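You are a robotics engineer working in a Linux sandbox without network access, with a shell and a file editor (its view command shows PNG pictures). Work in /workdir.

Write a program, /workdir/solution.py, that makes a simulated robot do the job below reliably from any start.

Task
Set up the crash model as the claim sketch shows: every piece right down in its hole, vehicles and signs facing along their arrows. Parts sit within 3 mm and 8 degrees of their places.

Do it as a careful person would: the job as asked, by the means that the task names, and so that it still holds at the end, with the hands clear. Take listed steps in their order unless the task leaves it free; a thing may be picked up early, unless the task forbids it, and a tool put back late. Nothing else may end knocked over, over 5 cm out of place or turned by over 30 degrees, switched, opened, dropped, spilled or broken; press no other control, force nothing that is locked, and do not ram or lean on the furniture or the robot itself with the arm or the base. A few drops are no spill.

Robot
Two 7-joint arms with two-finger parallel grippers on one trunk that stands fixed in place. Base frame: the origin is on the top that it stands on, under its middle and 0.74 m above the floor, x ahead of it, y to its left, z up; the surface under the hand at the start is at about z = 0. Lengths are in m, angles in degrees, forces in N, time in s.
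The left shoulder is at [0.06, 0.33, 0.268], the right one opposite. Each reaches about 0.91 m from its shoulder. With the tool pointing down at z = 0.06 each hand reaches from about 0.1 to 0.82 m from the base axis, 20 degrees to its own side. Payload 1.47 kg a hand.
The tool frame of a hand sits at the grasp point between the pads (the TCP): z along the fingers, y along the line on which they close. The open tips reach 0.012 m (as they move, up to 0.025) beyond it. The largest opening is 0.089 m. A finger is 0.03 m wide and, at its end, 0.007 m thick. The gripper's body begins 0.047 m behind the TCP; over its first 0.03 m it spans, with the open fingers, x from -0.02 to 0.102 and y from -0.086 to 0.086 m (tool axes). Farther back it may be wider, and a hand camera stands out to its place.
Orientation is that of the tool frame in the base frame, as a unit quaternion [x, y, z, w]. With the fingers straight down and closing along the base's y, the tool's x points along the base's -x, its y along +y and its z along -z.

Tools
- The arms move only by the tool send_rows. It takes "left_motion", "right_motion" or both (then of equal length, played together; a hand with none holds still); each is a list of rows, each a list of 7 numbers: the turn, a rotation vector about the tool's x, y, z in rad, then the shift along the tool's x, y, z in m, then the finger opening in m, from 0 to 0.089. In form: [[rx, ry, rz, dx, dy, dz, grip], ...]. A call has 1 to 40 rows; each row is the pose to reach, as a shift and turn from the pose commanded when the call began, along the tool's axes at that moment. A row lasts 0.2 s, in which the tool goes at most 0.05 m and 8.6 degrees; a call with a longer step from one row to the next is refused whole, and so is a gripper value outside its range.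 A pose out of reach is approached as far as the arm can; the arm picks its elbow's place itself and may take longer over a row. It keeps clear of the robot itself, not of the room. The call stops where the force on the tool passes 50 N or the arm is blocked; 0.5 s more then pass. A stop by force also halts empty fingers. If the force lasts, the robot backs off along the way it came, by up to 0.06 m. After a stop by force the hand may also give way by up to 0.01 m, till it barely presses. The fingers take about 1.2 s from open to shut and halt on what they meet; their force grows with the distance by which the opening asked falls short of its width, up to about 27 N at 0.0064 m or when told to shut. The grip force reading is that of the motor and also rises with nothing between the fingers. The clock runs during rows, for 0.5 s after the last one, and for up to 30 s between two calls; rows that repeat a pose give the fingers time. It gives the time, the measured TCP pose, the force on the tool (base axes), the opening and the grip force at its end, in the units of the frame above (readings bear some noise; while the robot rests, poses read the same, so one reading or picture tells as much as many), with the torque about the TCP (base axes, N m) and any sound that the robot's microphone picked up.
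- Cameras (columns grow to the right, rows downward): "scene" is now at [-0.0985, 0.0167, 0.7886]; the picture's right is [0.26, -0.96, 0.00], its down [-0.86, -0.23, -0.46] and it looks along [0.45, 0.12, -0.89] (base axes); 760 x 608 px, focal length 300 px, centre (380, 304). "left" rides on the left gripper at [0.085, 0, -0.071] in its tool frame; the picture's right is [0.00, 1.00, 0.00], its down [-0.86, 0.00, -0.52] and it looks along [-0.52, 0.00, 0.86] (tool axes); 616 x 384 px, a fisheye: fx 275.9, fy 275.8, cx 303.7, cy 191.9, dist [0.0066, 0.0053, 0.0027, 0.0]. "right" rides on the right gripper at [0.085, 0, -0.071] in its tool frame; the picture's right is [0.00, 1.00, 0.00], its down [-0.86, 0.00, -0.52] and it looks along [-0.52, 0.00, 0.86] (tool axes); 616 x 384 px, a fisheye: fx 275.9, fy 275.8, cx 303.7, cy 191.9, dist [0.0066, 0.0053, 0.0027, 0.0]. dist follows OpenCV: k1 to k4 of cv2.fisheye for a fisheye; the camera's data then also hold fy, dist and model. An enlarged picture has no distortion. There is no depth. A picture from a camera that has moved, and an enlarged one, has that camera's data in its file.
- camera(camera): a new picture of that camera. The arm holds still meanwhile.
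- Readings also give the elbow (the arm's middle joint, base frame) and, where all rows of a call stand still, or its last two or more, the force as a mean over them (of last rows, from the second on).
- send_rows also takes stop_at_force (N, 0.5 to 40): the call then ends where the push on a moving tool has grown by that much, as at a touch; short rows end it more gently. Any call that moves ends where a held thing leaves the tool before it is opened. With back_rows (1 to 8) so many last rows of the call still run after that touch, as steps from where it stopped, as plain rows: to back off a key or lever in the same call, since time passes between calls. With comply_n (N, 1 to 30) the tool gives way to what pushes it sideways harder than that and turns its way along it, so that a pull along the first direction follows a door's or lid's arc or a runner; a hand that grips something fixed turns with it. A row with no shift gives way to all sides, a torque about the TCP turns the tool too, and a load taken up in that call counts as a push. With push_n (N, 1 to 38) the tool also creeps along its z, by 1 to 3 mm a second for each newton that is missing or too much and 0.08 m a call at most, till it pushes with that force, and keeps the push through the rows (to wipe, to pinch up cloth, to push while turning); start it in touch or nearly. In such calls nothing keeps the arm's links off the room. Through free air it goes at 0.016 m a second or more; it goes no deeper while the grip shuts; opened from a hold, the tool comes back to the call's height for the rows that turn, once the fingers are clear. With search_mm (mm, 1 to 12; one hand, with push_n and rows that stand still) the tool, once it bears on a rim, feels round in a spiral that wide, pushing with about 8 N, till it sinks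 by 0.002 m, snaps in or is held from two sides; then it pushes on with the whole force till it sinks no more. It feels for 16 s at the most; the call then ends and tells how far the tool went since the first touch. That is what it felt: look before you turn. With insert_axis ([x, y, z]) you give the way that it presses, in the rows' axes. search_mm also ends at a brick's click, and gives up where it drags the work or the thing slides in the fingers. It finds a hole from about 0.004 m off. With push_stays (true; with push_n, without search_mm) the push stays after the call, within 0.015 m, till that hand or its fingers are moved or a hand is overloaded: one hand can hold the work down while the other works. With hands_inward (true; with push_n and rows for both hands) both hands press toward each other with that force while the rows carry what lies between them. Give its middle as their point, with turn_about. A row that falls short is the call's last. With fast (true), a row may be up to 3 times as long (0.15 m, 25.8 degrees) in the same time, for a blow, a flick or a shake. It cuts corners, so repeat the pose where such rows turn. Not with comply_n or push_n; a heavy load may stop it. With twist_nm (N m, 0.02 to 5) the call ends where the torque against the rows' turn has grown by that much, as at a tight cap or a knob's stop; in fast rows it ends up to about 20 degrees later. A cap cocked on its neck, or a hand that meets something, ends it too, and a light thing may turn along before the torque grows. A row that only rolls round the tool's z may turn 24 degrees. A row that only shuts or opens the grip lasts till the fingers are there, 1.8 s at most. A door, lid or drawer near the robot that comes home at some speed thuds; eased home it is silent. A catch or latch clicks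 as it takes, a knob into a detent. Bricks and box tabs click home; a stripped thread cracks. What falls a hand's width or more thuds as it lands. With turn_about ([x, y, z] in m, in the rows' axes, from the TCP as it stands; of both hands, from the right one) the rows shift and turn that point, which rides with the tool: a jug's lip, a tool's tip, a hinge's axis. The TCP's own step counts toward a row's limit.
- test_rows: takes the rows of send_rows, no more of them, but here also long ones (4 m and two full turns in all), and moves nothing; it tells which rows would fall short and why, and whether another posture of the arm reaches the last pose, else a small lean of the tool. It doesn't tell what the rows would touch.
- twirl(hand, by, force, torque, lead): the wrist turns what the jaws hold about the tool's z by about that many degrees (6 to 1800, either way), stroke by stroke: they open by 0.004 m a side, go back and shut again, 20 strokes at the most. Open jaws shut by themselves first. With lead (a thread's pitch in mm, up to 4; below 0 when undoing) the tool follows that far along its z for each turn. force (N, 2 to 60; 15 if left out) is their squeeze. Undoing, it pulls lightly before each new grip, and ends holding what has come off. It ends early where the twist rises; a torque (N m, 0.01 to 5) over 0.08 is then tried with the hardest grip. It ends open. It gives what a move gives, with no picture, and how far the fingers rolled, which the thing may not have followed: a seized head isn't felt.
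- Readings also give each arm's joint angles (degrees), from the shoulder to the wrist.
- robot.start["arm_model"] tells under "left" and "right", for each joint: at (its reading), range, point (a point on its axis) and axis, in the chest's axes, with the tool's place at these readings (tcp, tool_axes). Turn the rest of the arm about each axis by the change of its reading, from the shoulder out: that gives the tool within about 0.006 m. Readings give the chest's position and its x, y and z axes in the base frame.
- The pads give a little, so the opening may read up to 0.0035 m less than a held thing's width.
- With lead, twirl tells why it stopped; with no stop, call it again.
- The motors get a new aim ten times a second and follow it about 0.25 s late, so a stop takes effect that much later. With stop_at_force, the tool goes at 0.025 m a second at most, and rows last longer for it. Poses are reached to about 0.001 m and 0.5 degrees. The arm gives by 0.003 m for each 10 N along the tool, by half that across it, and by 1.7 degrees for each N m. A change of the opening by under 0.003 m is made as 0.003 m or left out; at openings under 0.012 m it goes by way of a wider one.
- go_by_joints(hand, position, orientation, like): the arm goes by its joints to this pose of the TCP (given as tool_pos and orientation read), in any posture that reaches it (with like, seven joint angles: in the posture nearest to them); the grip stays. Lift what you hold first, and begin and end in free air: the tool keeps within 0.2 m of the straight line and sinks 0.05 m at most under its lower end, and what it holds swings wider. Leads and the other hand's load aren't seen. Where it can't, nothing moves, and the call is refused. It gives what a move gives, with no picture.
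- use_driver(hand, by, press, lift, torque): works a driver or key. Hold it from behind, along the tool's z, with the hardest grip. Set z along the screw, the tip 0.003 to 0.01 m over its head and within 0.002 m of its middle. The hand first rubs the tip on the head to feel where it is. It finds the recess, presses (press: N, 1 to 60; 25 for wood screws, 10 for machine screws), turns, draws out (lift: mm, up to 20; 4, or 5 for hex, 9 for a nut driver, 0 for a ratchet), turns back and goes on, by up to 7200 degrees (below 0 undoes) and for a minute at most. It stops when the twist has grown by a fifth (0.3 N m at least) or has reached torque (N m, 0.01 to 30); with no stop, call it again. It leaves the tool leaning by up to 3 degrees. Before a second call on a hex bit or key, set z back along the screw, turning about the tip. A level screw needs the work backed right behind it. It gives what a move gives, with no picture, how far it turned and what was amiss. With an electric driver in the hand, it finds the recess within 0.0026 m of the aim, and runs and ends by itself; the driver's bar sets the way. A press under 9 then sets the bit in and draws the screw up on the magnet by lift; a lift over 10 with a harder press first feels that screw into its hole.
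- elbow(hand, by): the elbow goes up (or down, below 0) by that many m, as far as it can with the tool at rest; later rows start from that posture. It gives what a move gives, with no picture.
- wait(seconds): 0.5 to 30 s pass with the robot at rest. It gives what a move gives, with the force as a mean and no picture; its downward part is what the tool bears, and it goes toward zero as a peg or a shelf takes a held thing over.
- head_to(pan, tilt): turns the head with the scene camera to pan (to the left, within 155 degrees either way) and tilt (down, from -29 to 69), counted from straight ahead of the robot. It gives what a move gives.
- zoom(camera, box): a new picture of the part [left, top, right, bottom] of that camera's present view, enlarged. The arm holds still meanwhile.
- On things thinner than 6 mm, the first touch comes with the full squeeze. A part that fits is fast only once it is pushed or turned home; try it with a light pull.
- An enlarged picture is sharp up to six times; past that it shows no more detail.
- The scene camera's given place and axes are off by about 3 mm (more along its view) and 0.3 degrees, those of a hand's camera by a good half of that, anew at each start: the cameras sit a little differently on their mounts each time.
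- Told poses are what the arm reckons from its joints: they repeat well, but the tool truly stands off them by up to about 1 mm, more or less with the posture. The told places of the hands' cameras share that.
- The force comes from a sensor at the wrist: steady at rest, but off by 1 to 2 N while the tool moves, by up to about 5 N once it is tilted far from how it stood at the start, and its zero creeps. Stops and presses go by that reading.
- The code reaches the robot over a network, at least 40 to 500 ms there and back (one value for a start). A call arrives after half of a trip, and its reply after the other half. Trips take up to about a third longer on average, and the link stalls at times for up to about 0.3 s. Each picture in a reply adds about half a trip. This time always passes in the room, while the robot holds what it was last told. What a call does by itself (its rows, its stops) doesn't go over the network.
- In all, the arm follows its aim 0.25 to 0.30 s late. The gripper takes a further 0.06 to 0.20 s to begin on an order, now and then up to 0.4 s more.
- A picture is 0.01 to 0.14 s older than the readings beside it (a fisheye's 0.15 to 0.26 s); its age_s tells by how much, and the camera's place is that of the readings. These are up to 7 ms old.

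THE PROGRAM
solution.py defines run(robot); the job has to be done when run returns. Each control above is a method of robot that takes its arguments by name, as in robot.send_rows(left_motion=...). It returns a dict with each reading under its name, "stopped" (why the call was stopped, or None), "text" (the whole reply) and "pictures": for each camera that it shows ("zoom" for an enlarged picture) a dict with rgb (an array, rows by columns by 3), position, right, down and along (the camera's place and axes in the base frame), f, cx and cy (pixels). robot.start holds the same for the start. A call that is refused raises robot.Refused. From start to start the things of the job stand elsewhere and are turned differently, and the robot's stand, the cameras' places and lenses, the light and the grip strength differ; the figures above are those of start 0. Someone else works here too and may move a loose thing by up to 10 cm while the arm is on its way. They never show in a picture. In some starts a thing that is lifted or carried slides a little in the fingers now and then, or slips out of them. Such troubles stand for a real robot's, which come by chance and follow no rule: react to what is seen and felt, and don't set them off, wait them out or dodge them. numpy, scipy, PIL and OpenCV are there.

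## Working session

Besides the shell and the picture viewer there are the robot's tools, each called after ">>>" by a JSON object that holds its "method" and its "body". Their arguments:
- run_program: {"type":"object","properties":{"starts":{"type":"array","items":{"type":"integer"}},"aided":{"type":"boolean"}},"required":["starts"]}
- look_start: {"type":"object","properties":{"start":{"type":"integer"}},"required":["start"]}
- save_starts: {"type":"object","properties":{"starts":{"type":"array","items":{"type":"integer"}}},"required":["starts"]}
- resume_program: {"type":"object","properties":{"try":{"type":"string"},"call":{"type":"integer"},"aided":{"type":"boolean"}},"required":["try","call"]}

Start 0 reads:
time_s: 0.0
left_tool_pos: [0.4329, 0.2471, 0.2562]
left_orientation: [0.001, 1.0, 0.0, 0.0]
left_contact_force: [0.0, 0.0, 0.0]
left_wrist_torque: [0.0, 0.0, 0.0]
left_finger_gap: 0.0888
left_grip_force: 0.1
left_joint angles: [77.5, -33.7, -53.8, 129.0, -27.7, 74.4, -143.2]
left_elbow: [0.0722, 0.4729, 0.529]
right_tool_pos: [0.4205, -0.1938, 0.2477]
right_orientation: [0.0, 1.0, 0.0, 0.0]
right_contact_force: [0.0, 0.0, 0.0]
right_wrist_torque: [0.0, 0.0, 0.0]
right_finger_gap: 0.0888
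right_grip_force: 0.0
right_joint angles: [81.0, -29.4, -51.7, 130.0, -24.0, 70.9, -138.5]
right_elbow: [0.0829, -0.45, 0.5392]
chest position: [0.0, -0.0001, 0.2679]
chest axes: [[1.0, 0.0, 0.0], [0.0, 1.0, 0.0], [0.0, 0.0, 1.0]]
head pan, tilt: [15.2, 62.5]
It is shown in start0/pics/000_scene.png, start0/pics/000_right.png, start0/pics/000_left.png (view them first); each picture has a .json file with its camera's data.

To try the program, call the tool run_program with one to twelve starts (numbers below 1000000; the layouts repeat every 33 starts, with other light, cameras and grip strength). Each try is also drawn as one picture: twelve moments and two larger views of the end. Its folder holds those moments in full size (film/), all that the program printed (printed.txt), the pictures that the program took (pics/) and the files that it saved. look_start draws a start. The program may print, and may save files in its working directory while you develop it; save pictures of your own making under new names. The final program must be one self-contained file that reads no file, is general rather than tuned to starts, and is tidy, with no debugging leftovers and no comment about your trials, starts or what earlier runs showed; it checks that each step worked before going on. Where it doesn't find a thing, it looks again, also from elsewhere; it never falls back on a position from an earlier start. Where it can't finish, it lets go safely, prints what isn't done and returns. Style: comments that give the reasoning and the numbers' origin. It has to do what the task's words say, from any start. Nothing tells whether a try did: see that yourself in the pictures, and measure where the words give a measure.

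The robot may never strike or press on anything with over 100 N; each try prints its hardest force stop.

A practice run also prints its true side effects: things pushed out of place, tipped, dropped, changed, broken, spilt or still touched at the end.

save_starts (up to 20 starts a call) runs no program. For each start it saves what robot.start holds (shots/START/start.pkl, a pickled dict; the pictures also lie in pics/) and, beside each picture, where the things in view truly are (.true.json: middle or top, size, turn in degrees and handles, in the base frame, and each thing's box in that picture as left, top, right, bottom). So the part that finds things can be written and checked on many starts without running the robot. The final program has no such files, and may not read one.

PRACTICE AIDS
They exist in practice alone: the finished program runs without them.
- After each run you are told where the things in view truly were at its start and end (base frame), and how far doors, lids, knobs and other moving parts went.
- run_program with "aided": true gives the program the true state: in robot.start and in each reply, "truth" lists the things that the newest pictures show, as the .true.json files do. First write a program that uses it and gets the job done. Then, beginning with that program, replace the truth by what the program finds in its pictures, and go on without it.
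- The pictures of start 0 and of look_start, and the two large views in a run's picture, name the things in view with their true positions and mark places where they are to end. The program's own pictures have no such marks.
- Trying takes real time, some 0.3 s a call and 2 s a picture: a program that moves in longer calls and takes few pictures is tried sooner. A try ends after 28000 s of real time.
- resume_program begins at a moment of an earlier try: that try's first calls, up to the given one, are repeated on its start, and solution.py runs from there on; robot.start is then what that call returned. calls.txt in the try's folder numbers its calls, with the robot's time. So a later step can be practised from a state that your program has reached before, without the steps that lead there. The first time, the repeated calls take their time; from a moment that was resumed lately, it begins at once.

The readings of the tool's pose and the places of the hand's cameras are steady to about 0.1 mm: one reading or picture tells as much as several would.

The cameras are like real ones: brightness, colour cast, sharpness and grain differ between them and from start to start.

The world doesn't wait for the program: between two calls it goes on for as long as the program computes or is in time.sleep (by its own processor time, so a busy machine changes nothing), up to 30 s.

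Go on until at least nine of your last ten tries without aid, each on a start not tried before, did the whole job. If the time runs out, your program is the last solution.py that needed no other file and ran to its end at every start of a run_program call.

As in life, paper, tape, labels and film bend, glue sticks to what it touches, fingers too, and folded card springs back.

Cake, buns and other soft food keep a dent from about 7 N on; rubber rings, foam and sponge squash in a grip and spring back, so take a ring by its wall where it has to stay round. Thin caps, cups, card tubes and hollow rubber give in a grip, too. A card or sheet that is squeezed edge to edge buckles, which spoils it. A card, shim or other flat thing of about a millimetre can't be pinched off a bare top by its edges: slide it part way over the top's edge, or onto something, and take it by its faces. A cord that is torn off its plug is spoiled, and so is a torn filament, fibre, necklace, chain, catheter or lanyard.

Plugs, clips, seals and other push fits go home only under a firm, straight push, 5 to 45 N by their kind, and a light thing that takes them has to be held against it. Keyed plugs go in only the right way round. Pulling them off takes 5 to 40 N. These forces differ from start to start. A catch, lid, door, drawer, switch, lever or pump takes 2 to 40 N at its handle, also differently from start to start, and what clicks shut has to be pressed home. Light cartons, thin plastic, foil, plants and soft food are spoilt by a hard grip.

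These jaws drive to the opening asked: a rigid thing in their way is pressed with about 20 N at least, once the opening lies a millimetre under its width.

```bash
cd /workdir; ls -laR . | head -50; cat start0/pics/*.json; nproc; free -g; python3 -c "import cv2, numpy, scipy; print(cv2.__version__, numpy.__version__, scipy.__version__)"
```

```text
.:
total 16
drwxr-xr-x  4 agent agent 4096 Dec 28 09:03 .
drwxr-xr-x 22 root  root  4096 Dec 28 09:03 ..
drwxr-xr-x  2 agent agent 4096 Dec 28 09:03 pics
drwxr-xr-x  3 agent agent 4096 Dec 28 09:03 start0

./pics:
total 8
drwxr-xr-x 2 agent agent 4096 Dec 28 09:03 .
drwxr-xr-x 4 agent agent 4096 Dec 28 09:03 ..

./start0:
total 12
drwxr-xr-x 3 agent agent 4096 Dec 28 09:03 .
drwxr-xr-x 4 agent agent 4096 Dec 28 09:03 ..
drwxr-xr-x 2 agent agent 4096 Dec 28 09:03 pics

./start0/pics:
total 1376
drwxr-xr-x 2 agent agent   4096 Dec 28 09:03 .
drwxr-xr-x 3 agent agent   4096 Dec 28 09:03 ..
-rw-r--r-- 1 agent agent    265 Jan  1  1970 000_left.json
-rw-r--r-- 1 agent agent 330571 Jan  1  1970 000_left.png
-rw-r--r-- 1 agent agent    268 Jan  1  1970 000_right.json
-rw-r--r-- 1 agent agent 338663 Jan  1  1970 000_right.png
-rw-r--r-- 1 agent agent    198 Jan  1  1970 000_scene.json
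-rw-r--r-- 1 agent agent 715057 Jan  1  1970 000_scene.png
{"position": [0.3478, 0.248, 0.3271], "right": [0.0003, 1.0, 0.0007], "down": [0.8549, -0.0007, 0.5187], "along": [0.5187, 0.0004, -0.8549], "f": 275.9, "cx": 303.7, "cy": 191.9, "fy": 275.8, "dist": [0.0066, 0.0053, 0.0027, 0.0], "model": "fisheye", "age_s": 0.23}{"position": [0.3352, -0.1938, 0.3177], "right": [-0.0004, 1.0, 0.0003], "down": [0.8549, 0.0002, 0.5188], "along": [0.5188, 0.0005, -0.8549], "f": 275.9, "cx": 303.7, "cy": 191.9, "fy": 275.8, "dist": [0.0066, 0.0053, 0.0027, 0.0], "model": "fisheye", "age_s": 0.227}{"position": [-0.0985, 0.0167, 0.7886], "right": [0.2624, -0.965, 0.0], "down": [-0.8561, -0.2328, -0.4614], "along": [0.4452, 0.1211, -0.8872], "f": 300.0, "cx": 380.0, "cy": 304.0, "age_s": 0.117}2
               total        used        free      shared  buff/cache   available
Mem:               3           0           3           0           0           3
Swap:              0           0           0
4.12.0 2.3.5 1.16.1
```

View /workdir/start0/pics/000_scene.png

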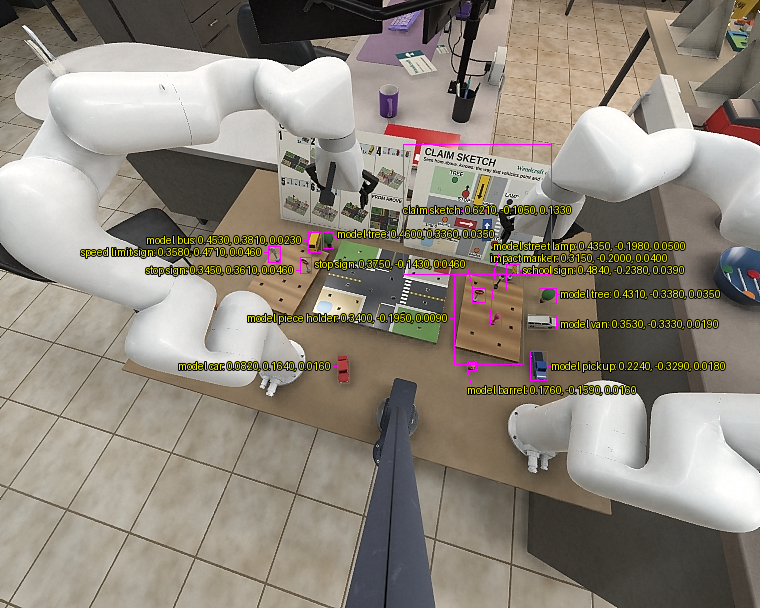

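View /workdir/start0/pics/000_right.png

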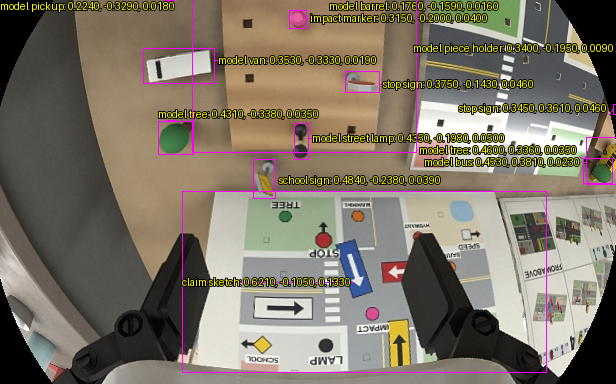

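View /workdir/start0/pics/000_left.png

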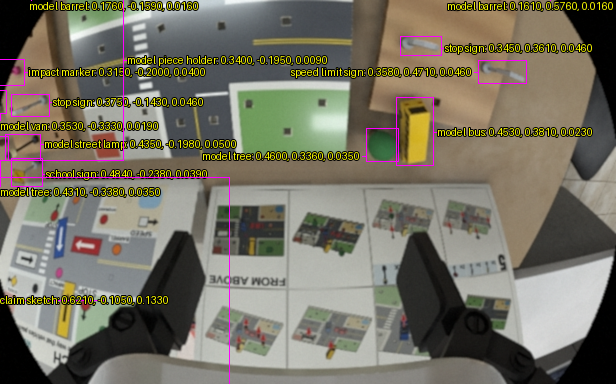

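>>> {"method": "save_starts", "body": {"starts": [0,1,2,3,4,5,6,7,8,9,10,11,12,13,14,15,16,17,18,19]}}

```text
shots/0: start.pkl, pics/000_scene.true.json, pics/000_right.true.json, pics/000_left.true.json
shots/1: start.pkl, pics/000_scene.true.json, pics/000_right.true.json, pics/000_left.true.json
shots/2: start.pkl, pics/000_scene.true.json, pics/000_right.true.json, pics/000_left.true.json
shots/3: start.pkl, pics/000_scene.true.json, pics/000_right.true.json, pics/000_left.true.json
shots/4: start.pkl, pics/000_scene.true.json, pics/000_right.true.json, pics/000_left.true.json
shots/5: start.pkl, pics/000_scene.true.json, pics/000_right.true.json, pics/000_left.true.json
shots/6: start.pkl, pics/000_scene.true.json, pics/000_right.true.json, pics/000_left.true.json
shots/7: start.pkl, pics/000_scene.true.json, pics/000_right.true.json, pics/000_left.true.json
shots/8: start.pkl, pics/000_scene.true.json, pics/000_right.true.json, pics/000_left.true.json
shots/9: start.pkl, pics/000_scene.true.json, pics/000_right.true.json, pics/000_left.true.json
shots/10: start.pkl, pics/000_scene.true.json, pics/000_right.true.json, pics/000_left.true.json
shots/11: start.pkl, pics/000_scene.true.json, pics/000_right.true.json, pics/000_left.true.json
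shots/12: start.pkl, pics/000_scene.true.json, pics/000_right.true.json, pics/000_left.true.json
shots/13: start.pkl, pics/000_scene.true.json, pics/000_right.true.json, pics/000_left.true.json
shots/14: start.pkl, pics/000_scene.true.json, pics/000_right.true.json, pics/000_left.true.json
shots/15: start.pkl, pics/000_scene.true.json, pics/000_right.true.json, pics/000_left.true.json
shots/16: start.pkl, pics/000_scene.true.json, pics/000_right.true.json, pics/000_left.true.json
shots/17: start.pkl, pics/000_scene.true.json, pics/000_right.true.json, pics/000_left.true.json
shots/18: start.pkl, pics/000_scene.true.json, pics/000_right.true.json, pics/000_left.true.json
shots/19: start.pkl, pics/000_scene.true.json, pics/000_right.true.json, pics/000_left.true.json
```

>>> {"method": "look_start", "body": {"start": 1}}

```text
time_s: 0.0
left_tool_pos: [0.3416, 0.3122, 0.3388]
left_orientation: [0.0, 1.0, 0.0, 0.0]
left_contact_force: [0.0, 0.0, 0.0]
left_wrist_torque: [0.0, 0.0, 0.0]
left_finger_gap: 0.0887
left_grip_force: 0.0
left_joint angles: [55.0, -48.8, -31.6, 130.6, -23.3, 93.4, -148.5]
left_elbow: [-0.027, 0.5022, 0.4949]
right_tool_pos: [0.3897, -0.0361, 0.282]
right_orientation: [0.0, 1.0, 0.0, 0.0]
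right_contact_force: [0.0, 0.0, 0.0]
right_wrist_torque: [0.0, 0.0, 0.0]
right_finger_gap: 0.0887
right_grip_force: 0.1
right_joint angles: [38.2, -7.0, 3.4, 115.7, 0.4, 71.3, -138.7]
right_elbow: [0.071, -0.3181, 0.565]
chest position: [-0.0001, -0.0001, 0.2678]
chest axes: [[1.0, 0.0, 0.0], [0.0, 1.0, 0.0], [0.0, 0.0, 1.0]]
head pan, tilt: [15.0, 64.2]
pictures: runs/002_start1/pics/000_scene.png, runs/002_start1/pics/000_right.png, runs/002_start1/pics/000_left.png
```

```bash
cd /workdir; ls -R shots/0; python3 -c "
import json
for c in ['scene']:
    d=json.load(open(f'shots/0/pics/000_{c}.true.json'))
    print(type(d))
    for t in (d if isinstance(d,list) else d.items()): print(t)
import pickle
s=pickle.load(open('shots/0/start.pkl','rb'))
for k,v in s.items():
    if k!='pictures': print(k,v)
    else:
        for kk,vv in v.items(): print(kk,{a:(b if a!='rgb' else b.shape) for a,b in vv.items()})
"
```

```text
shots/0:
pics
start.pkl

shots/0/pics:
000_left.json
000_left.png
000_left.true.json
000_right.json
000_right.png
000_right.true.json
000_scene.json
000_scene.png
000_scene.true.json
<class 'dict'>
('time_s', 0.0)
('things', [{'name': 'model pickup', 'centre': [0.224, -0.329, 0.018], 'size': [0.074, 0.028, 0.036], 'yaw': -170.0, 'tilt': 0, 'foot_top_z': [0.0, 0.036], 'box': [530, 351, 547, 380]}, {'name': 'model car', 'centre': [0.082, 0.164, 0.016], 'size': [0.068, 0.028, 0.032], 'yaw': -158.0, 'tilt': 0, 'foot_top_z': [0.0, 0.032], 'box': [337, 355, 349, 383]}, {'name': 'model bus', 'centre': [0.453, 0.381, 0.023], 'size': [0.088, 0.028, 0.043], 'yaw': 13.0, 'tilt': 17, 'foot_top_z': [-0.011, 0.056], 'box': [308, 232, 321, 252]}, {'name': 'model van', 'centre': [0.353, -0.333, 0.019], 'size': [0.072, 0.028, 0.039], 'yaw': -89.0, 'tilt': 20, 'foot_top_z':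 [-0.011, 0.05], 'box': [527, 315, 556, 329]}, {'name': 'model barrel', 'centre': [0.161, 0.576, 0.016], 'size': [0.018, 0.018, 0.032], 'yaw': -118.0, 'tilt': 0, 'foot_top_z': [0.0, 0.032]}, {'name': 'model barrel', 'centre': [0.176, -0.159, 0.016], 'size': [0.018, 0.018, 0.032], 'yaw': -60.0, 'tilt': 0, 'foot_top_z': [0.0, 0.032], 'box': [467, 362, 476, 370]}, {'name': 'impact marker', 'centre': [0.315, -0.2, 0.04], 'size': [0.014, 0.014, 0.062], 'yaw': -90.0, 'tilt': 0, 'foot_top_z': [0.009, 0.071], 'box': [490, 313, 501, 325]}, {'name': 'stop sign', 'centre': [0.375, -0.143, 0.046], 'size': [0.027, 0.014, 0.074], 'yaw': -90.0, 'tilt': 0, 'foot_top_z': [0.009, 0.083], 'box': [472, 288, 485, 302]}, {'name': 'stop sign', 'centre': [0.345, 0.361, 0.046], 'size': [0.027, 0.014, 0.074], 'yaw': -97.0, 'tilt': 0, 'foot_top_z': [0.009, 0.083], 'box': [300, 257, 311, 273]}, {'name': 'speed limit sign', 'centre': [0.358, 0.471, 0.046], 'size': [0.022, 0.014, 0.074], 'yaw': -97.0, 'tilt': 0, 'foot_top_z': [0.009, 0.083], 'box': [268, 246, 280, 262]}, {'name': 'school sign', 'centre': [0.484, -0.238, 0.039], 'size': [0.034, 0.014, 0.078], 'yaw': -153.0, 'tilt': 0, 'foot_top_z': [0.0, 0.078], 'box': [506, 264, 519, 281]}, {'name': 'model street lamp', 'centre': [0.435, -0.198, 0.05], 'size': [0.014, 0.014, 0.081], 'yaw': -90.0, 'tilt': 0, 'foot_top_z': [0.009, 0.09], 'box': [493, 273, 506, 289]}, {'name': 'model tree', 'centre': [0.431, -0.338, 0.035], 'size': [0.032, 0.032, 0.069], 'yaw': -89.0, 'tilt': 0, 'foot_top_z': [0.0, 0.069], 'box': [539, 288, 556, 303]}, {'name': 'model tree', 'centre': [0.46, 0.336, 0.035], 'size': [0.032, 0.032, 0.069], 'yaw': 63.0, 'tilt': 0, 'foot_top_z': [0.0, 0.069], 'box': [323, 232, 333, 248]}, {'name': 'model piece holder', 'centre': [0.34, -0.195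, 0.009], 'size': [0.17, 0.24, 0.018], 'yaw': -90.0, 'tilt': 0, 'foot_top_z': [0.0, 0.018], 'box': [454, 274, 523, 364]}, {'name': 'claim sketch', 'centre': [0.621, -0.105, 0.133], 'size': [0.42, 0.193, 0.265], 'yaw': -90.0, 'tilt': 0, 'foot_top_z': [0.0, 0.265], 'box': [403, 144, 551, 274]}])
stopped None
text time_s: 0.0
left_tool_pos: [0.4329, 0.2471, 0.2562]
left_orientation: [0.001, 1.0, 0.0, 0.0]
left_contact_force: [0.0, 0.0, 0.0]
left_wrist_torque: [0.0, 0.0, 0.0]
left_finger_gap: 0.0888
left_grip_force: 0.1
left_joint angles: [77.5, -33.7, -53.8, 129.0, -27.7, 74.4, -143.2]
left_elbow: [0.0722, 0.4729, 0.529]
right_tool_pos: [0.4205, -0.1938, 0.2477]
right_orientation: [0.0, 1.0, 0.0, 0.0]
right_contact_force: [0.0, 0.0, 0.0]
right_wrist_torque: [0.0, 0.0, 0.0]
right_finger_gap: 0.0888
right_grip_force: 0.0
right_joint angles: [81.0, -29.4, -51.7, 130.0, -24.0, 70.9, -138.5]
right_elbow: [0.0829, -0.45, 0.5392]
chest position: [0.0, -0.0001, 0.2679]
chest axes: [[1.0, 0.0, 0.0], [0.0, 1.0, 0.0], [0.0, 0.0, 1.0]]
head pan, tilt: [15.2, 62.5]
time_s 0.0
left_tool_pos [0.4329, 0.2471, 0.2562]
left_orientation [0.001, 1.0, 0.0, 0.0]
left_contact_force [0.0, 0.0, 0.0]
left_wrist_torque [0.0, 0.0, 0.0]
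left_finger_gap 0.0888
left_grip_force 0.1
left_joint angles [77.5, -33.7, -53.8, 129.0, -27.7, 74.4, -143.2]
left_elbow [0.0722, 0.4729, 0.529]
right_tool_pos [0.4205, -0.1938, 0.2477]
right_orientation [0.0, 1.0, 0.0, 0.0]
right_contact_force [0.0, 0.0, 0.0]
right_wrist_torque [0.0, 0.0, 0.0]
right_finger_gap 0.0888
right_grip_force 0.0
right_joint angles [81.0, -29.4, -51.7, 130.0, -24.0, 70.9, -138.5]
right_elbow [0.0829, -0.45, 0.5392]
chest position [0.0, -0.0001, 0.2679]
chest axes [[1.0, 0.0, 0.0], [0.0, 1.0, 0.0], [0.0, 0.0, 1.0]]
head pan, tilt [15.2, 62.5]
scene {'position': array([-0.0985,  0.0167,  0.7886]), 'right': array([ 0.2624, -0.965 ,  0.    ]), 'down': array([-0.8561, -0.2328, -0.4614]), 'along': array([ 0.4452,  0.1211, -0.8872]), 'f': 300.0, 'cx': 380.0, 'cy': 304.0, 'age_s': 0.117, 'rgb': (608, 760, 3)}
right {'position': array([ 0.3352, -0.1938,  0.3177]), 'right': array([-4.e-04,  1.e+00,  3.e-04]), 'down': array([8.549e-01, 2.000e-04, 5.188e-01]), 'along': array([ 5.188e-01,  5.000e-04, -8.549e-01]), 'f': 275.9, 'cx': 303.7, 'cy': 191.9, 'fy': 275.8, 'dist': array([0.0066, 0.0053, 0.0027, 0.    ]), 'model': 'fisheye', 'age_s': 0.227, 'rgb': (384, 616, 3)}
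left {'position': array([0.3478, 0.248 , 0.3271]), 'right': array([3.e-04, 1.e+00, 7.e-04]), 'down': array([ 8.549e-01, -7.000e-04,  5.187e-01]), 'along': array([ 5.187e-01,  4.000e-04, -8.549e-01]), 'f': 275.9, 'cx': 303.7, 'cy': 191.9, 'fy': 275.8, 'dist': array([0.0066, 0.0053, 0.0027, 0.    ]), 'model': 'fisheye', 'age_s': 0.23, 'rgb': (384, 616, 3)}
arm_model {'left': {'at': [77.46, -33.71, -53.78, 129.0, -27.74, 74.4, -143.19], 'range': [[-175.0, 175.0], [-116.0, 118.0], [-175.0, 175.0], [-3.0, 181.0], [-175.0, 175.0], [-95.0, 178.0], [-175.0, 175.0]], 'point': [[0.06, 0.33, 0.0], [0.06, 0.33, 0.0], [0.0247, 0.4887, 0.2438], [0.0716, 0.4727, 0.261], [0.372, 0.2926, 0.235], [0.372, 0.2926, 0.235], [0.4328, 0.247, 0.1381]], 'axis': [[0.0, 0.0, -1.0], [0.9762, 0.2171, 0.0], [0.1205, -0.5417, -0.8319], [0.4312, 0.7834, -0.4477], [-0.7707, 0.5778, 0.2687], [0.6, 0.8, 0.0007], [-0.0006, -0.0004, 1.0]], 'slides': [False, False, False, False, False, False, False], 'tcp': [0.4329, 0.2471, -0.0117], 'tool_axes': [[-1.0, 0.001, -0.0006], [0.001, 1.0, 0.0004], [0.0006, 0.0004, -1.0]]}, 'right': {'at': [80.96, -29.36, -51.66, 129.99, -24.03, 70.88, -138.51], 'range': [[-175.0, 175.0], [-116.0, 118.0], [-175.0, 175.0], [-3.0, 181.0], [-175.0, 175.0], [-95.0, 178.0], [-175.0, 175.0]], 'point': [[0.06, -0.33, 0.0], [0.06, -0.33, 0.0], [0.0374, -0.4719, 0.2554], [0.0826, -0.4503, 0.2714], [0.3633, -0.2443, 0.2263], [0.3633, -0.2443, 0.2263], [0.4203, -0.1939, 0.1293]], 'axis': [[0.0, 0.0, 1.0], [-0.9876, 0.1571, 0.0], [-0.077, -0.4842, 0.8715], [-0.5053, 0.7725, 0.3846], [0.7081, 0.6259, -0.327], [-0.6624, 0.7492, -0.0003], [0.0007, 0.0001, -1.0]], 'slides': [False, False, False, False, False, False, False], 'tcp': [0.4204, -0.1939, -0.0205], 'tool_axes': [[-1.0, 0.0002, -0.0007],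 [0.0002, 1.0, 0.0001], [0.0007, 0.0001, -1.0]]}}
```

View /workdir/runs/002_start1/pics/000_scene.png

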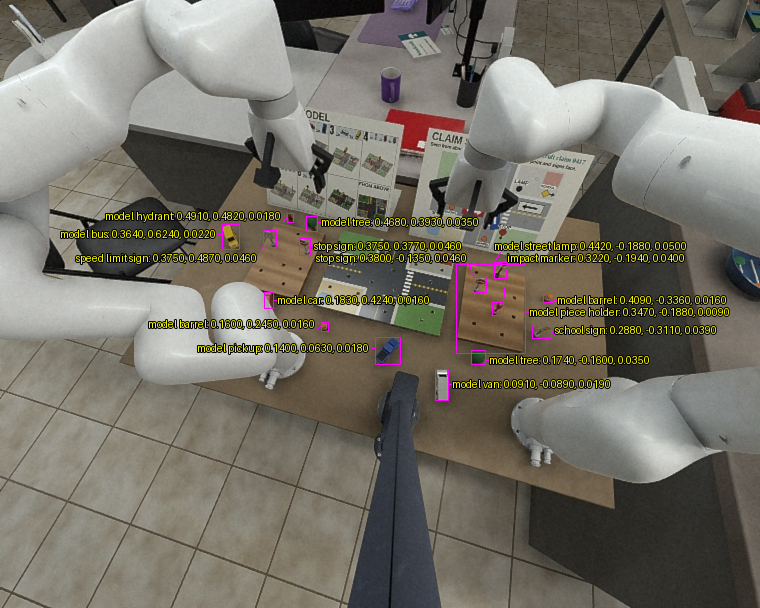

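```bash
cd /workdir; python3 -c "
import json,pickle
for s in range(20):
    seen={}
    for c in ['scene','left','right']:
        d=json.load(open(f'shots/{s}/pics/000_{c}.true.json'))
        for t in d['things']:
            seen[(t['name'],tuple(t['centre']))]=t
    st=pickle.load(open(f'shots/{s}/start.pkl','rb'))
    print('---',s,st['left_tool_pos'],st['right_tool_pos'],st['head pan, tilt'],st['pictures']['scene']['position'],st['pictures']['scene']['f'],st['pictures']['left']['f'],st['chest position'])
    if s<6:
      for k,t in sorted(seen.items()):
        print('  ',t['name'],t['centre'],t['size'],t['yaw'],t['tilt'],[k for k in t if k not in ('name','centre','size','yaw','tilt','foot_top_z','box')])
    else:
      print('  ',len(seen),[(t['name'],t['centre'],t['yaw']) for k,t in seen.items() if 'holder' in k[0] or 'sketch' in k[0] or 'board' in k[0]])
"
```

```text
--- 0 [0.4329, 0.2471, 0.2562] [0.4205, -0.1938, 0.2477] [15.2, 62.5] [-0.0985  0.0167  0.7886] 300.0 275.9 [0.0, -0.0001, 0.2679]
   claim sketch [0.621, -0.105, 0.133] [0.42, 0.193, 0.265] -90.0 0 []
   impact marker [0.315, -0.2, 0.04] [0.014, 0.014, 0.062] -90.0 0 []
   model barrel [0.161, 0.576, 0.016] [0.018, 0.018, 0.032] -118.0 0 []
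   model barrel [0.176, -0.159, 0.016] [0.018, 0.018, 0.032] -60.0 0 []
   model bus [0.453, 0.381, 0.023] [0.088, 0.028, 0.043] 13.0 17 []
   model car [0.082, 0.164, 0.016] [0.068, 0.028, 0.032] -158.0 0 []
   model pickup [0.224, -0.329, 0.018] [0.074, 0.028, 0.036] -170.0 0 []
   model piece holder [0.34, -0.195, 0.009] [0.17, 0.24, 0.018] -90.0 0 []
   model street lamp [0.435, -0.198, 0.05] [0.014, 0.014, 0.081] -90.0 0 []
   model tree [0.431, -0.338, 0.035] [0.032, 0.032, 0.069] -89.0 0 []
   model tree [0.46, 0.336, 0.035] [0.032, 0.032, 0.069] 63.0 0 []
   model van [0.353, -0.333, 0.019] [0.072, 0.028, 0.039] -89.0 20 []
   school sign [0.484, -0.238, 0.039] [0.034, 0.014, 0.078] -153.0 0 []
   speed limit sign [0.358, 0.471, 0.046] [0.022, 0.014, 0.074] -97.0 0 []
   stop sign [0.345, 0.361, 0.046] [0.027, 0.014, 0.074] -97.0 0 []
   stop sign [0.375, -0.143, 0.046] [0.027, 0.014, 0.074] -90.0 0 []
--- 1 [0.3416, 0.3122, 0.3388] [0.3897, -0.0361, 0.282] [15.0, 64.2] [-0.1005  0.016   0.7868] 305.6 275.9 [-0.0001, -0.0001, 0.2678]
   impact marker [0.322, -0.194, 0.04] [0.014, 0.014, 0.062] -88.0 0 []
   model barrel [0.16, 0.245, 0.016] [0.018, 0.018, 0.032] 91.0 0 []
   model barrel [0.409, -0.336, 0.016] [0.018, 0.018, 0.032] 112.0 0 []
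   model bus [0.364, 0.624, 0.022] [0.088, 0.028, 0.043] -136.0 16 []
   model car [0.183, 0.424, 0.016] [0.068, 0.028, 0.032] -158.0 0 []
   model hydrant [0.491, 0.482, 0.018] [0.016, 0.016, 0.035] -95.0 0 []
   model pickup [0.14, 0.063, 0.018] [0.074, 0.028, 0.036] -26.0 0 []
   model piece holder [0.347, -0.188, 0.009] [0.17, 0.24, 0.018] -88.0 0 []
   model street lamp [0.442, -0.188, 0.05] [0.014, 0.014, 0.081] -88.0 0 []
   model tree [0.174, -0.16, 0.035] [0.032, 0.032, 0.069] -73.0 0 []
   model tree [0.468, 0.393, 0.035] [0.032, 0.032, 0.069] 110.0 0 []
   model van [0.091, -0.089, 0.019] [0.072, 0.028, 0.039] 14.0 20 []
   school sign [0.288, -0.311, 0.039] [0.034, 0.014, 0.078] -71.0 0 []
   speed limit sign [0.375, 0.487, 0.046] [0.022, 0.014, 0.074] -90.0 0 []
   stop sign [0.375, 0.377, 0.046] [0.027, 0.014, 0.074] -90.0 0 []
   stop sign [0.38, -0.135, 0.046] [0.027, 0.014, 0.074] -88.0 0 []
--- 2 [0.4381, 0.1494, 0.2829] [0.4193, -0.1961, 0.3039] [-0.9, 60.8] [-0.0943 -0.001   0.7906] 301.8 275.9 [-0.0, 0.0001, 0.268]
   impact marker [0.287, -0.282, 0.04] [0.014, 0.014, 0.062] -93.0 0 []
   leaflet [0.574, 0.245, 0.133] [0.42, 0.193, 0.265] -90.0 0 []
   model barrel [0.189, -0.411, 0.016] [0.018, 0.018, 0.032] 160.0 0 []
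   model barrel [0.43, 0.356, 0.016] [0.018, 0.018, 0.032] -178.0 0 []
   model bus [0.201, 0.484, 0.022] [0.088, 0.028, 0.043] -25.0 16 []
   model car [0.321, 0.49, 0.016] [0.068, 0.028, 0.032] 123.0 0 []
   model hydrant [0.433, 0.226, 0.018] [0.016, 0.016, 0.035] -172.0 0 []
   model pickup [0.099, -0.16, 0.018] [0.074, 0.028, 0.036] 84.0 0 []
   model street lamp [0.407, -0.286, 0.05] [0.014, 0.014, 0.081] -93.0 0 []
   model tree [0.322, -0.556, 0.016] [0.032, 0.032, 0.069] -26.0 90 []
   model tree [0.403, 0.461, 0.035] [0.032, 0.032, 0.069] -107.0 0 []
   model van [0.226, -0.304, 0.029] [0.072, 0.028, 0.039] -93.0 0 []
   school sign [0.416, -0.406, 0.013] [0.034, 0.014, 0.078] -31.0 79 []
   speed limit sign [0.314, 0.368, 0.046] [0.022, 0.014, 0.074] -89.0 0 []
   stop sign [0.315, 0.258, 0.046] [0.027, 0.014, 0.074] -89.0 0 []
   stop sign [0.349, -0.228, 0.046] [0.027, 0.014, 0.074] -93.0 0 []
--- 3 [0.3698, 0.1288, 0.3506] [0.366, -0.1398, 0.3501] [6.1, 63.7] [-0.0981  0.0066  0.7874] 344.2 275.9 [0.0001, 0.0001, 0.268]
   crossroads board [0.35, 0.02, 0.01] [0.36, 0.27, 0.02] -90.0 0 []
   impact marker [0.315, -0.3, 0.04] [0.014, 0.014, 0.062] -90.0 0 []
   model barrel [0.187, 0.328, 0.009] [0.018, 0.018, 0.032] -95.0 95 []
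   model barrel [0.39, -0.418, 0.016] [0.018, 0.018, 0.032] 141.0 0 []
   model bus [0.445, 0.439, 0.021] [0.088, 0.028, 0.043] -149.0 23 []
   model car [0.062, 0.236, 0.016] [0.068, 0.028, 0.032] -147.0 0 []
   model hydrant [0.241, 0.457, 0.018] [0.016, 0.016, 0.035] 56.0 0 []
   model pickup [0.128, -0.239, 0.018] [0.074, 0.028, 0.036] 44.0 0 []
   model street lamp [0.435, -0.298, 0.05] [0.014, 0.014, 0.081] -90.0 0 []
   model tree [0.3, -0.199, 0.035] [0.032, 0.032, 0.069] 121.0 0 []
   model tree [0.351, 0.474, 0.035] [0.032, 0.032, 0.069] -137.0 0 []
   model van [0.433, -0.182, 0.014] [0.072, 0.028, 0.039] 175.0 95 []
   school sign [0.465, -0.404, 0.039] [0.034, 0.014, 0.078] 45.0 0 []
   speed limit sign [0.375, 0.387, 0.046] [0.022, 0.014, 0.074] -90.0 0 []
   stop sign [0.375, -0.243, 0.046] [0.027, 0.014, 0.074] -90.0 0 []
   stop sign [0.375, 0.277, 0.046] [0.027, 0.014, 0.074] -90.0 0 []
--- 4 [0.488, 0.0896, 0.3296] [0.3474, -0.3053, 0.3505] [9.7, 64.4] [-0.0994  0.0104  0.7866] 375.3 275.9 [-0.0001, 0.0002, 0.268]
   impact marker [0.256, -0.247, 0.04] [0.014, 0.014, 0.062] -96.0 0 []
   leaflet [0.568, 0.268, 0.133] [0.42, 0.193, 0.265] -90.0 0 []
   model barrel [0.074, -0.19, 0.016] [0.018, 0.018, 0.032] -165.0 0 []
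   model barrel [0.379, 0.552, 0.016] [0.018, 0.018, 0.032] -63.0 0 []
   model bus [0.188, 0.496, 0.014] [0.088, 0.028, 0.043] 165.0 94 []
   model car [0.167, 0.309, 0.016] [0.068, 0.028, 0.032] 40.0 22 []
   model hydrant [0.083, 0.096, 0.018] [0.016, 0.016, 0.035] 149.0 0 []
   model pickup [0.323, -0.349, 0.019] [0.074, 0.028, 0.036] 37.0 21 []
   model street lamp [0.375, -0.257, 0.05] [0.014, 0.014, 0.081] -96.0 0 []
   model tree [0.104, -0.024, 0.035] [0.032, 0.032, 0.069] 154.0 0 []
   model tree [0.3, 0.464, 0.035] [0.032, 0.032, 0.069] 159.0 0 []
   model van [0.185, -0.334, 0.021] [0.072, 0.028, 0.039] -71.0 22 []
   school sign [0.444, -0.195, 0.039] [0.034, 0.014, 0.078] -94.0 0 []
   speed limit sign [0.339, 0.421, 0.046] [0.022, 0.014, 0.074] -90.0 0 []
   stop sign [0.321, -0.196, 0.046] [0.027, 0.014, 0.074] -96.0 0 []
   stop sign [0.339, 0.311, 0.046] [0.027, 0.014, 0.074] -90.0 0 []
--- 5 [0.4269, 0.3052, 0.2803] [0.3882, -0.0522, 0.333] [22.6, 61.9] [-0.1005  0.0247  0.7894] 301.5 275.9 [-0.0, 0.0001, 0.2682]
   crossroads board [0.35, 0.22, 0.01] [0.36, 0.27, 0.02] -90.0 0 []
   impact marker [0.342, -0.076, 0.04] [0.014, 0.014, 0.062] -91.0 0 []
   model barrel [0.285, -0.204, 0.016] [0.018, 0.018, 0.032] -75.0 0 []
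   model barrel [0.359, 0.427, 0.016] [0.018, 0.018, 0.032] 142.0 0 []
   model bus [0.178, 0.558, 0.014] [0.088, 0.028, 0.043] 83.0 94 []
   model car [0.134, 0.451, 0.016] [0.068, 0.028, 0.032] -178.0 0 []
   model hydrant [0.49, 0.43, 0.018] [0.016, 0.016, 0.035] 60.0 0 []
   model pickup [0.185, -0.104, 0.018] [0.074, 0.028, 0.036] -125.0 0 []
   model street lamp [0.462, -0.077, 0.05] [0.014, 0.014, 0.081] -91.0 0 []
   model tree [0.073, 0.113, 0.035] [0.032, 0.032, 0.069] 51.0 0 []
   model tree [0.384, 0.692, 0.035] [0.032, 0.032, 0.069] 77.0 0 []
   model van [0.342, -0.249, 0.019] [0.072, 0.028, 0.039] 21.0 20 []
   school sign [0.446, -0.25, 0.039] [0.034, 0.014, 0.078] -98.0 0 []
   speed limit sign [0.375, 0.587, 0.046] [0.022, 0.014, 0.074] -90.0 0 []
   stop sign [0.375, 0.477, 0.046] [0.027, 0.014, 0.074] -90.0 0 []
   stop sign [0.403, -0.021, 0.046] [0.027, 0.014, 0.074] -91.0 0 []
--- 6 [0.4185, 0.2736, 0.2435] [0.5445, -0.0605, 0.2725] [14.3, 66.0] [-0.1023  0.0147  0.7849] 363.8 275.9 [-0.0001, -0.0001, 0.2678]
   16 [('claim sketch', [0.624, -0.105, 0.133], -90.0)]
--- 7 [0.4047, 0.2234, 0.3077] [0.3862, -0.0661, 0.328] [7.8, 64.2] [-0.0989  0.0084  0.7869] 289.8 275.9 [0.0001, -0.0002, 0.268]
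   16 []
--- 8 [0.4258, 0.327, 0.2949] [0.3867, -0.0631, 0.2947] [13.0, 62.8] [-0.0983  0.0143  0.7884] 313.0 275.9 [-0.0001, 0.0001, 0.2679]
   16 []
--- 9 [0.3869, 0.0613, 0.3186] [0.3491, -0.3036, 0.3446] [3.2, 62.3] [-0.0961  0.0036  0.789 ] 386.2 275.9 [0.0, 0.0002, 0.268]
   16 [('crossroads board', [0.35, 0.02, 0.01], -90.0)]
--- 10 [0.5016, 0.4234, 0.2519] [0.3888, -0.0488, 0.3365] [8.6, 62.1] [-0.0966  0.0097  0.7892] 339.9 275.9 [0.0002, 0.0001, 0.2678]
   16 []
--- 11 [0.0985, 0.7285, 0.2481] [0.3901, 0.0409, 0.3099] [21.5, 65.0] [-0.1035  0.0223  0.786 ] 394.1 275.9 [-0.0001, 0.0001, 0.2679]
   16 [('model piece holder', [0.387, -0.088, 0.009], -91.0)]
--- 12 [0.4618, 0.016, 0.2894] [0.4024, -0.4991, 0.2944] [3.4, 62.6] [-0.0965  0.0038  0.7887] 347.3 275.9 [0.0001, -0.0002, 0.2681]
   16 [('crossroads board', [0.35, 0.02, 0.01], -90.0)]
--- 13 [0.3514, 0.1721, 0.3269] [0.4231, -0.1895, 0.313] [13.5, 64.0] [-0.0998  0.0144  0.787 ] 290.2 275.9 [0.0001, 0.0002, 0.268]
   16 [('model piece holder', [0.35, -0.18, 0.009], -92.0)]
--- 14 [0.4637, 0.2081, 0.2638] [0.4312, -0.1693, 0.3064] [-0.9, 64.2] [-0.0982 -0.001   0.7869] 368.0 275.9 [-0.0001, 0.0, 0.268]
   16 []
--- 15 [0.3761, 0.1094, 0.3047] [0.3938, -0.2437, 0.2873] [-1.7, 66.2] [-0.1009 -0.0018  0.7848] 300.8 275.9 [-0.0, -0.0001, 0.268]
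   16 [('model piece holder', [0.34, -0.345, 0.009], -90.0)]
--- 16 [0.4322, 0.1653, 0.2762] [0.4231, -0.1888, 0.2561] [16.7, 61.6] [-0.098   0.0186  0.7897] 304.5 275.9 [0.0, 0.0003, 0.2679]
   16 [('claim sketch', [0.607, -0.143, 0.133], -88.0)]
--- 17 [0.3905, -0.0306, 0.2973] [0.1864, -0.71, 0.2669] [-15.8, 60.8] [-0.0968 -0.0178  0.7906] 290.7 275.9 [0.0001, 0.0001, 0.268]
   16 []
--- 18 [0.4156, 0.3349, 0.3105] [0.4625, -0.001, 0.3152] [20.4, 66.2] [-0.1044  0.0206  0.7847] 290.8 275.9 [-0.0, 0.0001, 0.268]
   16 [('claim sketch', [0.586, -0.062, 0.133], -89.0)]
--- 19 [0.4089, 0.3053, 0.2826] [0.3904, -0.0311, 0.3122] [9.4, 62.4] [-0.097   0.0104  0.7888] 352.2 275.9 [0.0001, 0.0001, 0.268]
   16 []
```

>>> {"method": "save_starts", "body": {"starts": [20,21,22,23,24,25,26,27,28,29,30,31,32]}}

```text
shots/20: start.pkl, pics/000_scene.true.json, pics/000_right.true.json, pics/000_left.true.json
shots/21: start.pkl, pics/000_scene.true.json, pics/000_right.true.json, pics/000_left.true.json
shots/22: start.pkl, pics/000_scene.true.json, pics/000_right.true.json, pics/000_left.true.json
shots/23: start.pkl, pics/000_scene.true.json, pics/000_right.true.json, pics/000_left.true.json
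shots/24: start.pkl, pics/000_scene.true.json, pics/000_right.true.json, pics/000_left.true.json
shots/25: start.pkl, pics/000_scene.true.json, pics/000_right.true.json, pics/000_left.true.json
shots/26: start.pkl, pics/000_scene.true.json, pics/000_right.true.json, pics/000_left.true.json
shots/27: start.pkl, pics/000_scene.true.json, pics/000_right.true.json, pics/000_left.true.json
shots/28: start.pkl, pics/000_scene.true.json, pics/000_right.true.json, pics/000_left.true.json
shots/29: start.pkl, pics/000_scene.true.json, pics/000_right.true.json, pics/000_left.true.json
shots/30: start.pkl, pics/000_scene.true.json, pics/000_right.true.json, pics/000_left.true.json
shots/31: start.pkl, pics/000_scene.true.json, pics/000_right.true.json, pics/000_left.true.json
shots/32: start.pkl, pics/000_scene.true.json, pics/000_right.true.json, pics/000_left.true.json
```

```bash
cd /workdir; cat > solution.py <<'EOF'
import numpy as np, pickle
from scipy.spatial.transform import Rotation as R
def run(robot):
    out={}
    r=robot.go_by_joints(hand='left',position=[0.15,0.68,0.35],orientation=[0,1,0,0]); print(r['text'])
    r=robot.go_by_joints(hand='right',position=[0.15,-0.68,0.35],orientation=[0,1,0,0]); print(r['text'])
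    r=robot.camera(camera='scene'); print(r['text'])
    p=r['pictures']['scene']
    def proj(P):
        d=np.array(P)-p['position']
        return p['cx']+p['f']*(d@p['right'])/(d@p['along']), p['cy']+p['f']*(d@p['down'])/(d@p['along'])
    for P,w in [([0.62,-0.105,0.133],80),([0.62,0.33,0.133],80),([0.35,0.12,0.02],80),([0.35,-0.25,0.02],70),([0.35,0.42,0.02],70)]:
        u,v=proj(P)
        r=robot.zoom(camera='scene',box=[int(u-w),int(v-w*0.9),int(u+w),int(v+w*0.9)]); print(r['text'])
        print({k:(v if k!='rgb' else v.shape) for k,v in r['pictures']['zoom'].items()})
EOF
```

```text
(no output)
```

>>> {"method": "run_program", "body": {"starts": [0], "aided": true}}

```text
start 0: the program ran to its end; ended at 13 s after 8 calls; force stops 0; side effects: none; picture: runs/004_start0/film.png
truly, at the start (base frame, m): model pickup middle [0.224, -0.329, 0.018], turned -170.0 degrees; model car middle [0.082, 0.164, 0.016], turned -158.0 degrees; model bus middle [0.453, 0.381, 0.023], turned 13.0 degrees; model van middle [0.353, -0.333, 0.019], turned -89.0 degrees; model barrel middle [0.161, 0.576, 0.016], turned -118.0 degrees; model barrel middle [0.176, -0.159, 0.016], turned -60.0 degrees; impact marker middle [0.315, -0.2, 0.04], turned -90.0 degrees; stop sign middle [0.375, -0.143, 0.046], turned -90.0 degrees; stop sign middle [0.345, 0.361, 0.046], turned -97.0 degrees; speed limit sign middle [0.358, 0.471, 0.046], turned -97.0 degrees; school sign middle [0.484, -0.238, 0.039], turned -153.0 degrees; model street lamp middle [0.435, -0.198, 0.05], turned -90.0 degrees; model tree middle [0.431, -0.338, 0.035], turned -89.0 degrees; model tree middle [0.46, 0.336, 0.035], turned 63.0 degrees; model piece holder middle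 [0.34, -0.195, 0.009], turned -90.0 degrees; claim sketch middle [0.621, -0.105, 0.133], turned -90.0 degrees
truly, at the end (base frame, m): model pickup middle [0.224, -0.329, 0.018], turned -170.0 degrees; model car middle [0.082, 0.164, 0.016], turned -158.0 degrees; model bus middle [0.453, 0.381, 0.023], turned 13.0 degrees; model van middle [0.353, -0.333, 0.019], turned -89.0 degrees; model barrel middle [0.161, 0.576, 0.016], turned -118.0 degrees; model barrel middle [0.176, -0.159, 0.016], turned -60.0 degrees; impact marker middle [0.315, -0.2, 0.04], turned -90.0 degrees; stop sign middle [0.375, -0.143, 0.046], turned -90.0 degrees; stop sign middle [0.345, 0.361, 0.046], turned -97.0 degrees; speed limit sign middle [0.358, 0.471, 0.046], turned -97.0 degrees; school sign middle [0.484, -0.238, 0.039], turned -153.0 degrees; model street lamp middle [0.435, -0.198, 0.05], turned -90.0 degrees; model tree middle [0.431, -0.338, 0.035], turned -89.0 degrees; model tree middle [0.46, 0.336, 0.035], turned 63.0 degrees; lollipop middle [0.499, -0.74, 0.167], turned -180.0 degrees; candy bowl middle [0.5, -0.74, 0.183], turned 0.0 degrees
, 130.0, -24.0, 70.9, -138.5]
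right_elbow: [0.0829, -0.45, 0.5392]
chest position: [0.0, -0.0001, 0.2679]
chest axes: [[1.0, 0.0, 0.0], [0.0, 1.0, 0.0], [0.0, 0.0, 1.0]]
head pan, tilt: [15.2, 62.5]
time_s: 10.6
left_tool_pos: [0.1501, 0.6801, 0.3494]
left_orientation: [0.0, 1.0, 0.001, -0.001]
left_contact_force: [0.2, -0.4, -0.1]
left_wrist_torque: [0.05, 0.02, 0.0]
left_finger_gap: 0.0888
left_grip_force: 0.1
left_joint angles: [-131.3, -32.8, 40.7, 118.2, 20.6, 87.9, 83.8]
left_elbow: [0.1678, 0.2589, 0.536]
right_tool_pos: [0.1495, -0.6803, 0.3497]
right_orientation: [0.0, 1.0, 0.0, 0.0]
right_contact_force: [-0.1, 0.0, 0.2]
right_wrist_torque: [0.01, -0.03, -0.01]
right_finger_gap: 0.0888
right_grip_force: 0.1
right_joint angles: [-132.6, -33.3, 41.4, 118.0, 21.3, 88.3, 83.1]
right_elbow: [0.172, -0.2591, 0.5351]
chest position: [0.0, -0.0001, 0.2679]
chest axes: [[1.0, 0.0, 0.0], [0.0, 1.0, 0.0], [0.0, 0.0, 1.0]]
head pan, tilt: [15.2, 62.5]
taken
4.22 times; it has an f, cx and cy of its own
{'position': array([-0.0985,  0.0167,  0.7886]), 'right': array([ 0.2624, -0.965 ,  0.    ]), 'down': array([-0.8561, -0.2328, -0.4614]), 'along': array([ 0.4452,  0.1211, -0.8872]), 'f': 1266.6, 'cx': -54.9, 'cy': 713.6, 'age_s': 0.113, 'rgb': (608, 760, 3)}
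4.22 times; it has an f, cx and cy of its own
{'position': array([-0.0985,  0.0167,  0.7886]), 'right': array([ 0.2624, -0.965 ,  0.    ]), 'down': array([-0.8561, -0.2328, -0.4614]), 'along': array([ 0.4452,  0.1211, -0.8872]), 'f': 1266.6, 'cx': 536.2, 'cy': 827.6, 'age_s': 0.129, 'rgb': (608, 760, 3)}
4.22 times; it has an f, cx and cy of its own
{'position': array([-0.0985,  0.0167,  0.7886]), 'right': array([ 0.2624, -0.965 ,  0.    ]), 'down': array([-0.8561, -0.2328, -0.4614]), 'along': array([ 0.4452,  0.1211, -0.8872]), 'f': 1266.6, 'cx': 354.7, 'cy': 380.0, 'age_s': 0.125, 'rgb': (608, 760, 3)}
4.83 times; it has an f, cx and cy of its own
{'position': array([-0.0985,  0.0167,  0.7886]), 'right': array([ 0.2624, -0.965 ,  0.    ]), 'down': array([-0.8561, -0.2328, -0.4614]), 'along': array([ 0.4452,  0.1211, -0.8872]), 'f': 1447.6, 'cx': -257.0, 'cy': 250.9, 'age_s': 0.121, 'rgb': (608, 760, 3)}
4.83 times; it has an f, cx and cy of its own
{'position': array([-0.0985,  0.0167,  0.7886]), 'right': array([ 0.2624, -0.965 ,  0.    ]), 'down': array([-0.8561, -0.2328, -0.4614]), 'along': array([ 0.4452,  0.1211, -0.8872]), 'f': 1447.6, 'cx': 804.6, 'cy': 497.0, 'age_s': 0.116, 'rgb': (608, 760, 3)}
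```

```bash
cd /workdir; ls -R runs/004_start0; cat runs/004_start0/calls.txt; head -30 runs/004_start0/printed.txt
```

```text
runs/004_start0:
calls.txt
film
film.png
pics
printed.txt
solution.py

runs/004_start0/film:
00_0s.png
01_0s.png
02_5s.png
03_5s.png
04_5s.png
05_11s.png
06_11s.png
07_11s.png
08_11s.png
09_11s.png
10_13s.png
11_13s.png

runs/004_start0/pics:
000_left.json
000_left.png
000_right.json
000_right.png
000_scene.json
000_scene.png
005_scene.json
005_scene.png
006_zoom.json
006_zoom.png
007_zoom.json
007_zoom.png
008_zoom.json
008_zoom.png
009_zoom.json
009_zoom.png
010_zoom.json
010_zoom.png
1 5.3 s go_by_joints
2 10.6 s go_by_joints
3 10.8 s camera
4 11.1 s zoom
5 11.4 s zoom
6 11.8 s zoom
7 12.1 s zoom
8 12.4 s zoom
time_s: 5.3
left_tool_pos: [0.15, 0.6803, 0.3494]
left_orientation: [-0.001, 1.0, 0.001, -0.001]
left_contact_force: [0.2, -0.3, -0.1]
left_wrist_torque: [0.04, 0.04, 0.0]
left_finger_gap: 0.0888
left_grip_force: 0.2
left_joint angles: [-131.4, -32.8, 40.8, 118.2, 20.7, 87.9, 83.9]
left_elbow: [0.1678, 0.2589, 0.536]
right_tool_pos: [0.4205, -0.1937, 0.2477]
right_orientation: [0.0, 1.0, 0.0, 0.0]
right_contact_force: [-0.1, -0.1, 0.1]
right_wrist_torque: [0.03, -0.01, 0.0]
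right_finger_gap: 0.0888
right_grip_force: 0.0
right_joint angles: [81.0, -29.4, -51.7, 130.0, -24.0, 70.9, -138.5]
right_elbow: [0.0829, -0.45, 0.5392]
chest position: [0.0, -0.0001, 0.2679]
chest axes: [[1.0, 0.0, 0.0], [0.0, 1.0, 0.0], [0.0, 0.0, 1.0]]
head pan, tilt: [15.2, 62.5]
time_s: 10.6
left_tool_pos: [0.1501, 0.6801, 0.3494]
left_orientation: [0.0, 1.0, 0.001, -0.001]
left_contact_force: [0.2, -0.4, -0.1]
left_wrist_torque: [0.05, 0.02, 0.0]
left_finger_gap: 0.0888
left_grip_force: 0.1
left_joint angles: [-131.3, -32.8, 40.7, 118.2, 20.6, 87.9, 83.8]
left_elbow: [0.1678, 0.2589, 0.536]
right_tool_pos: [0.1495, -0.6803, 0.3497]
```

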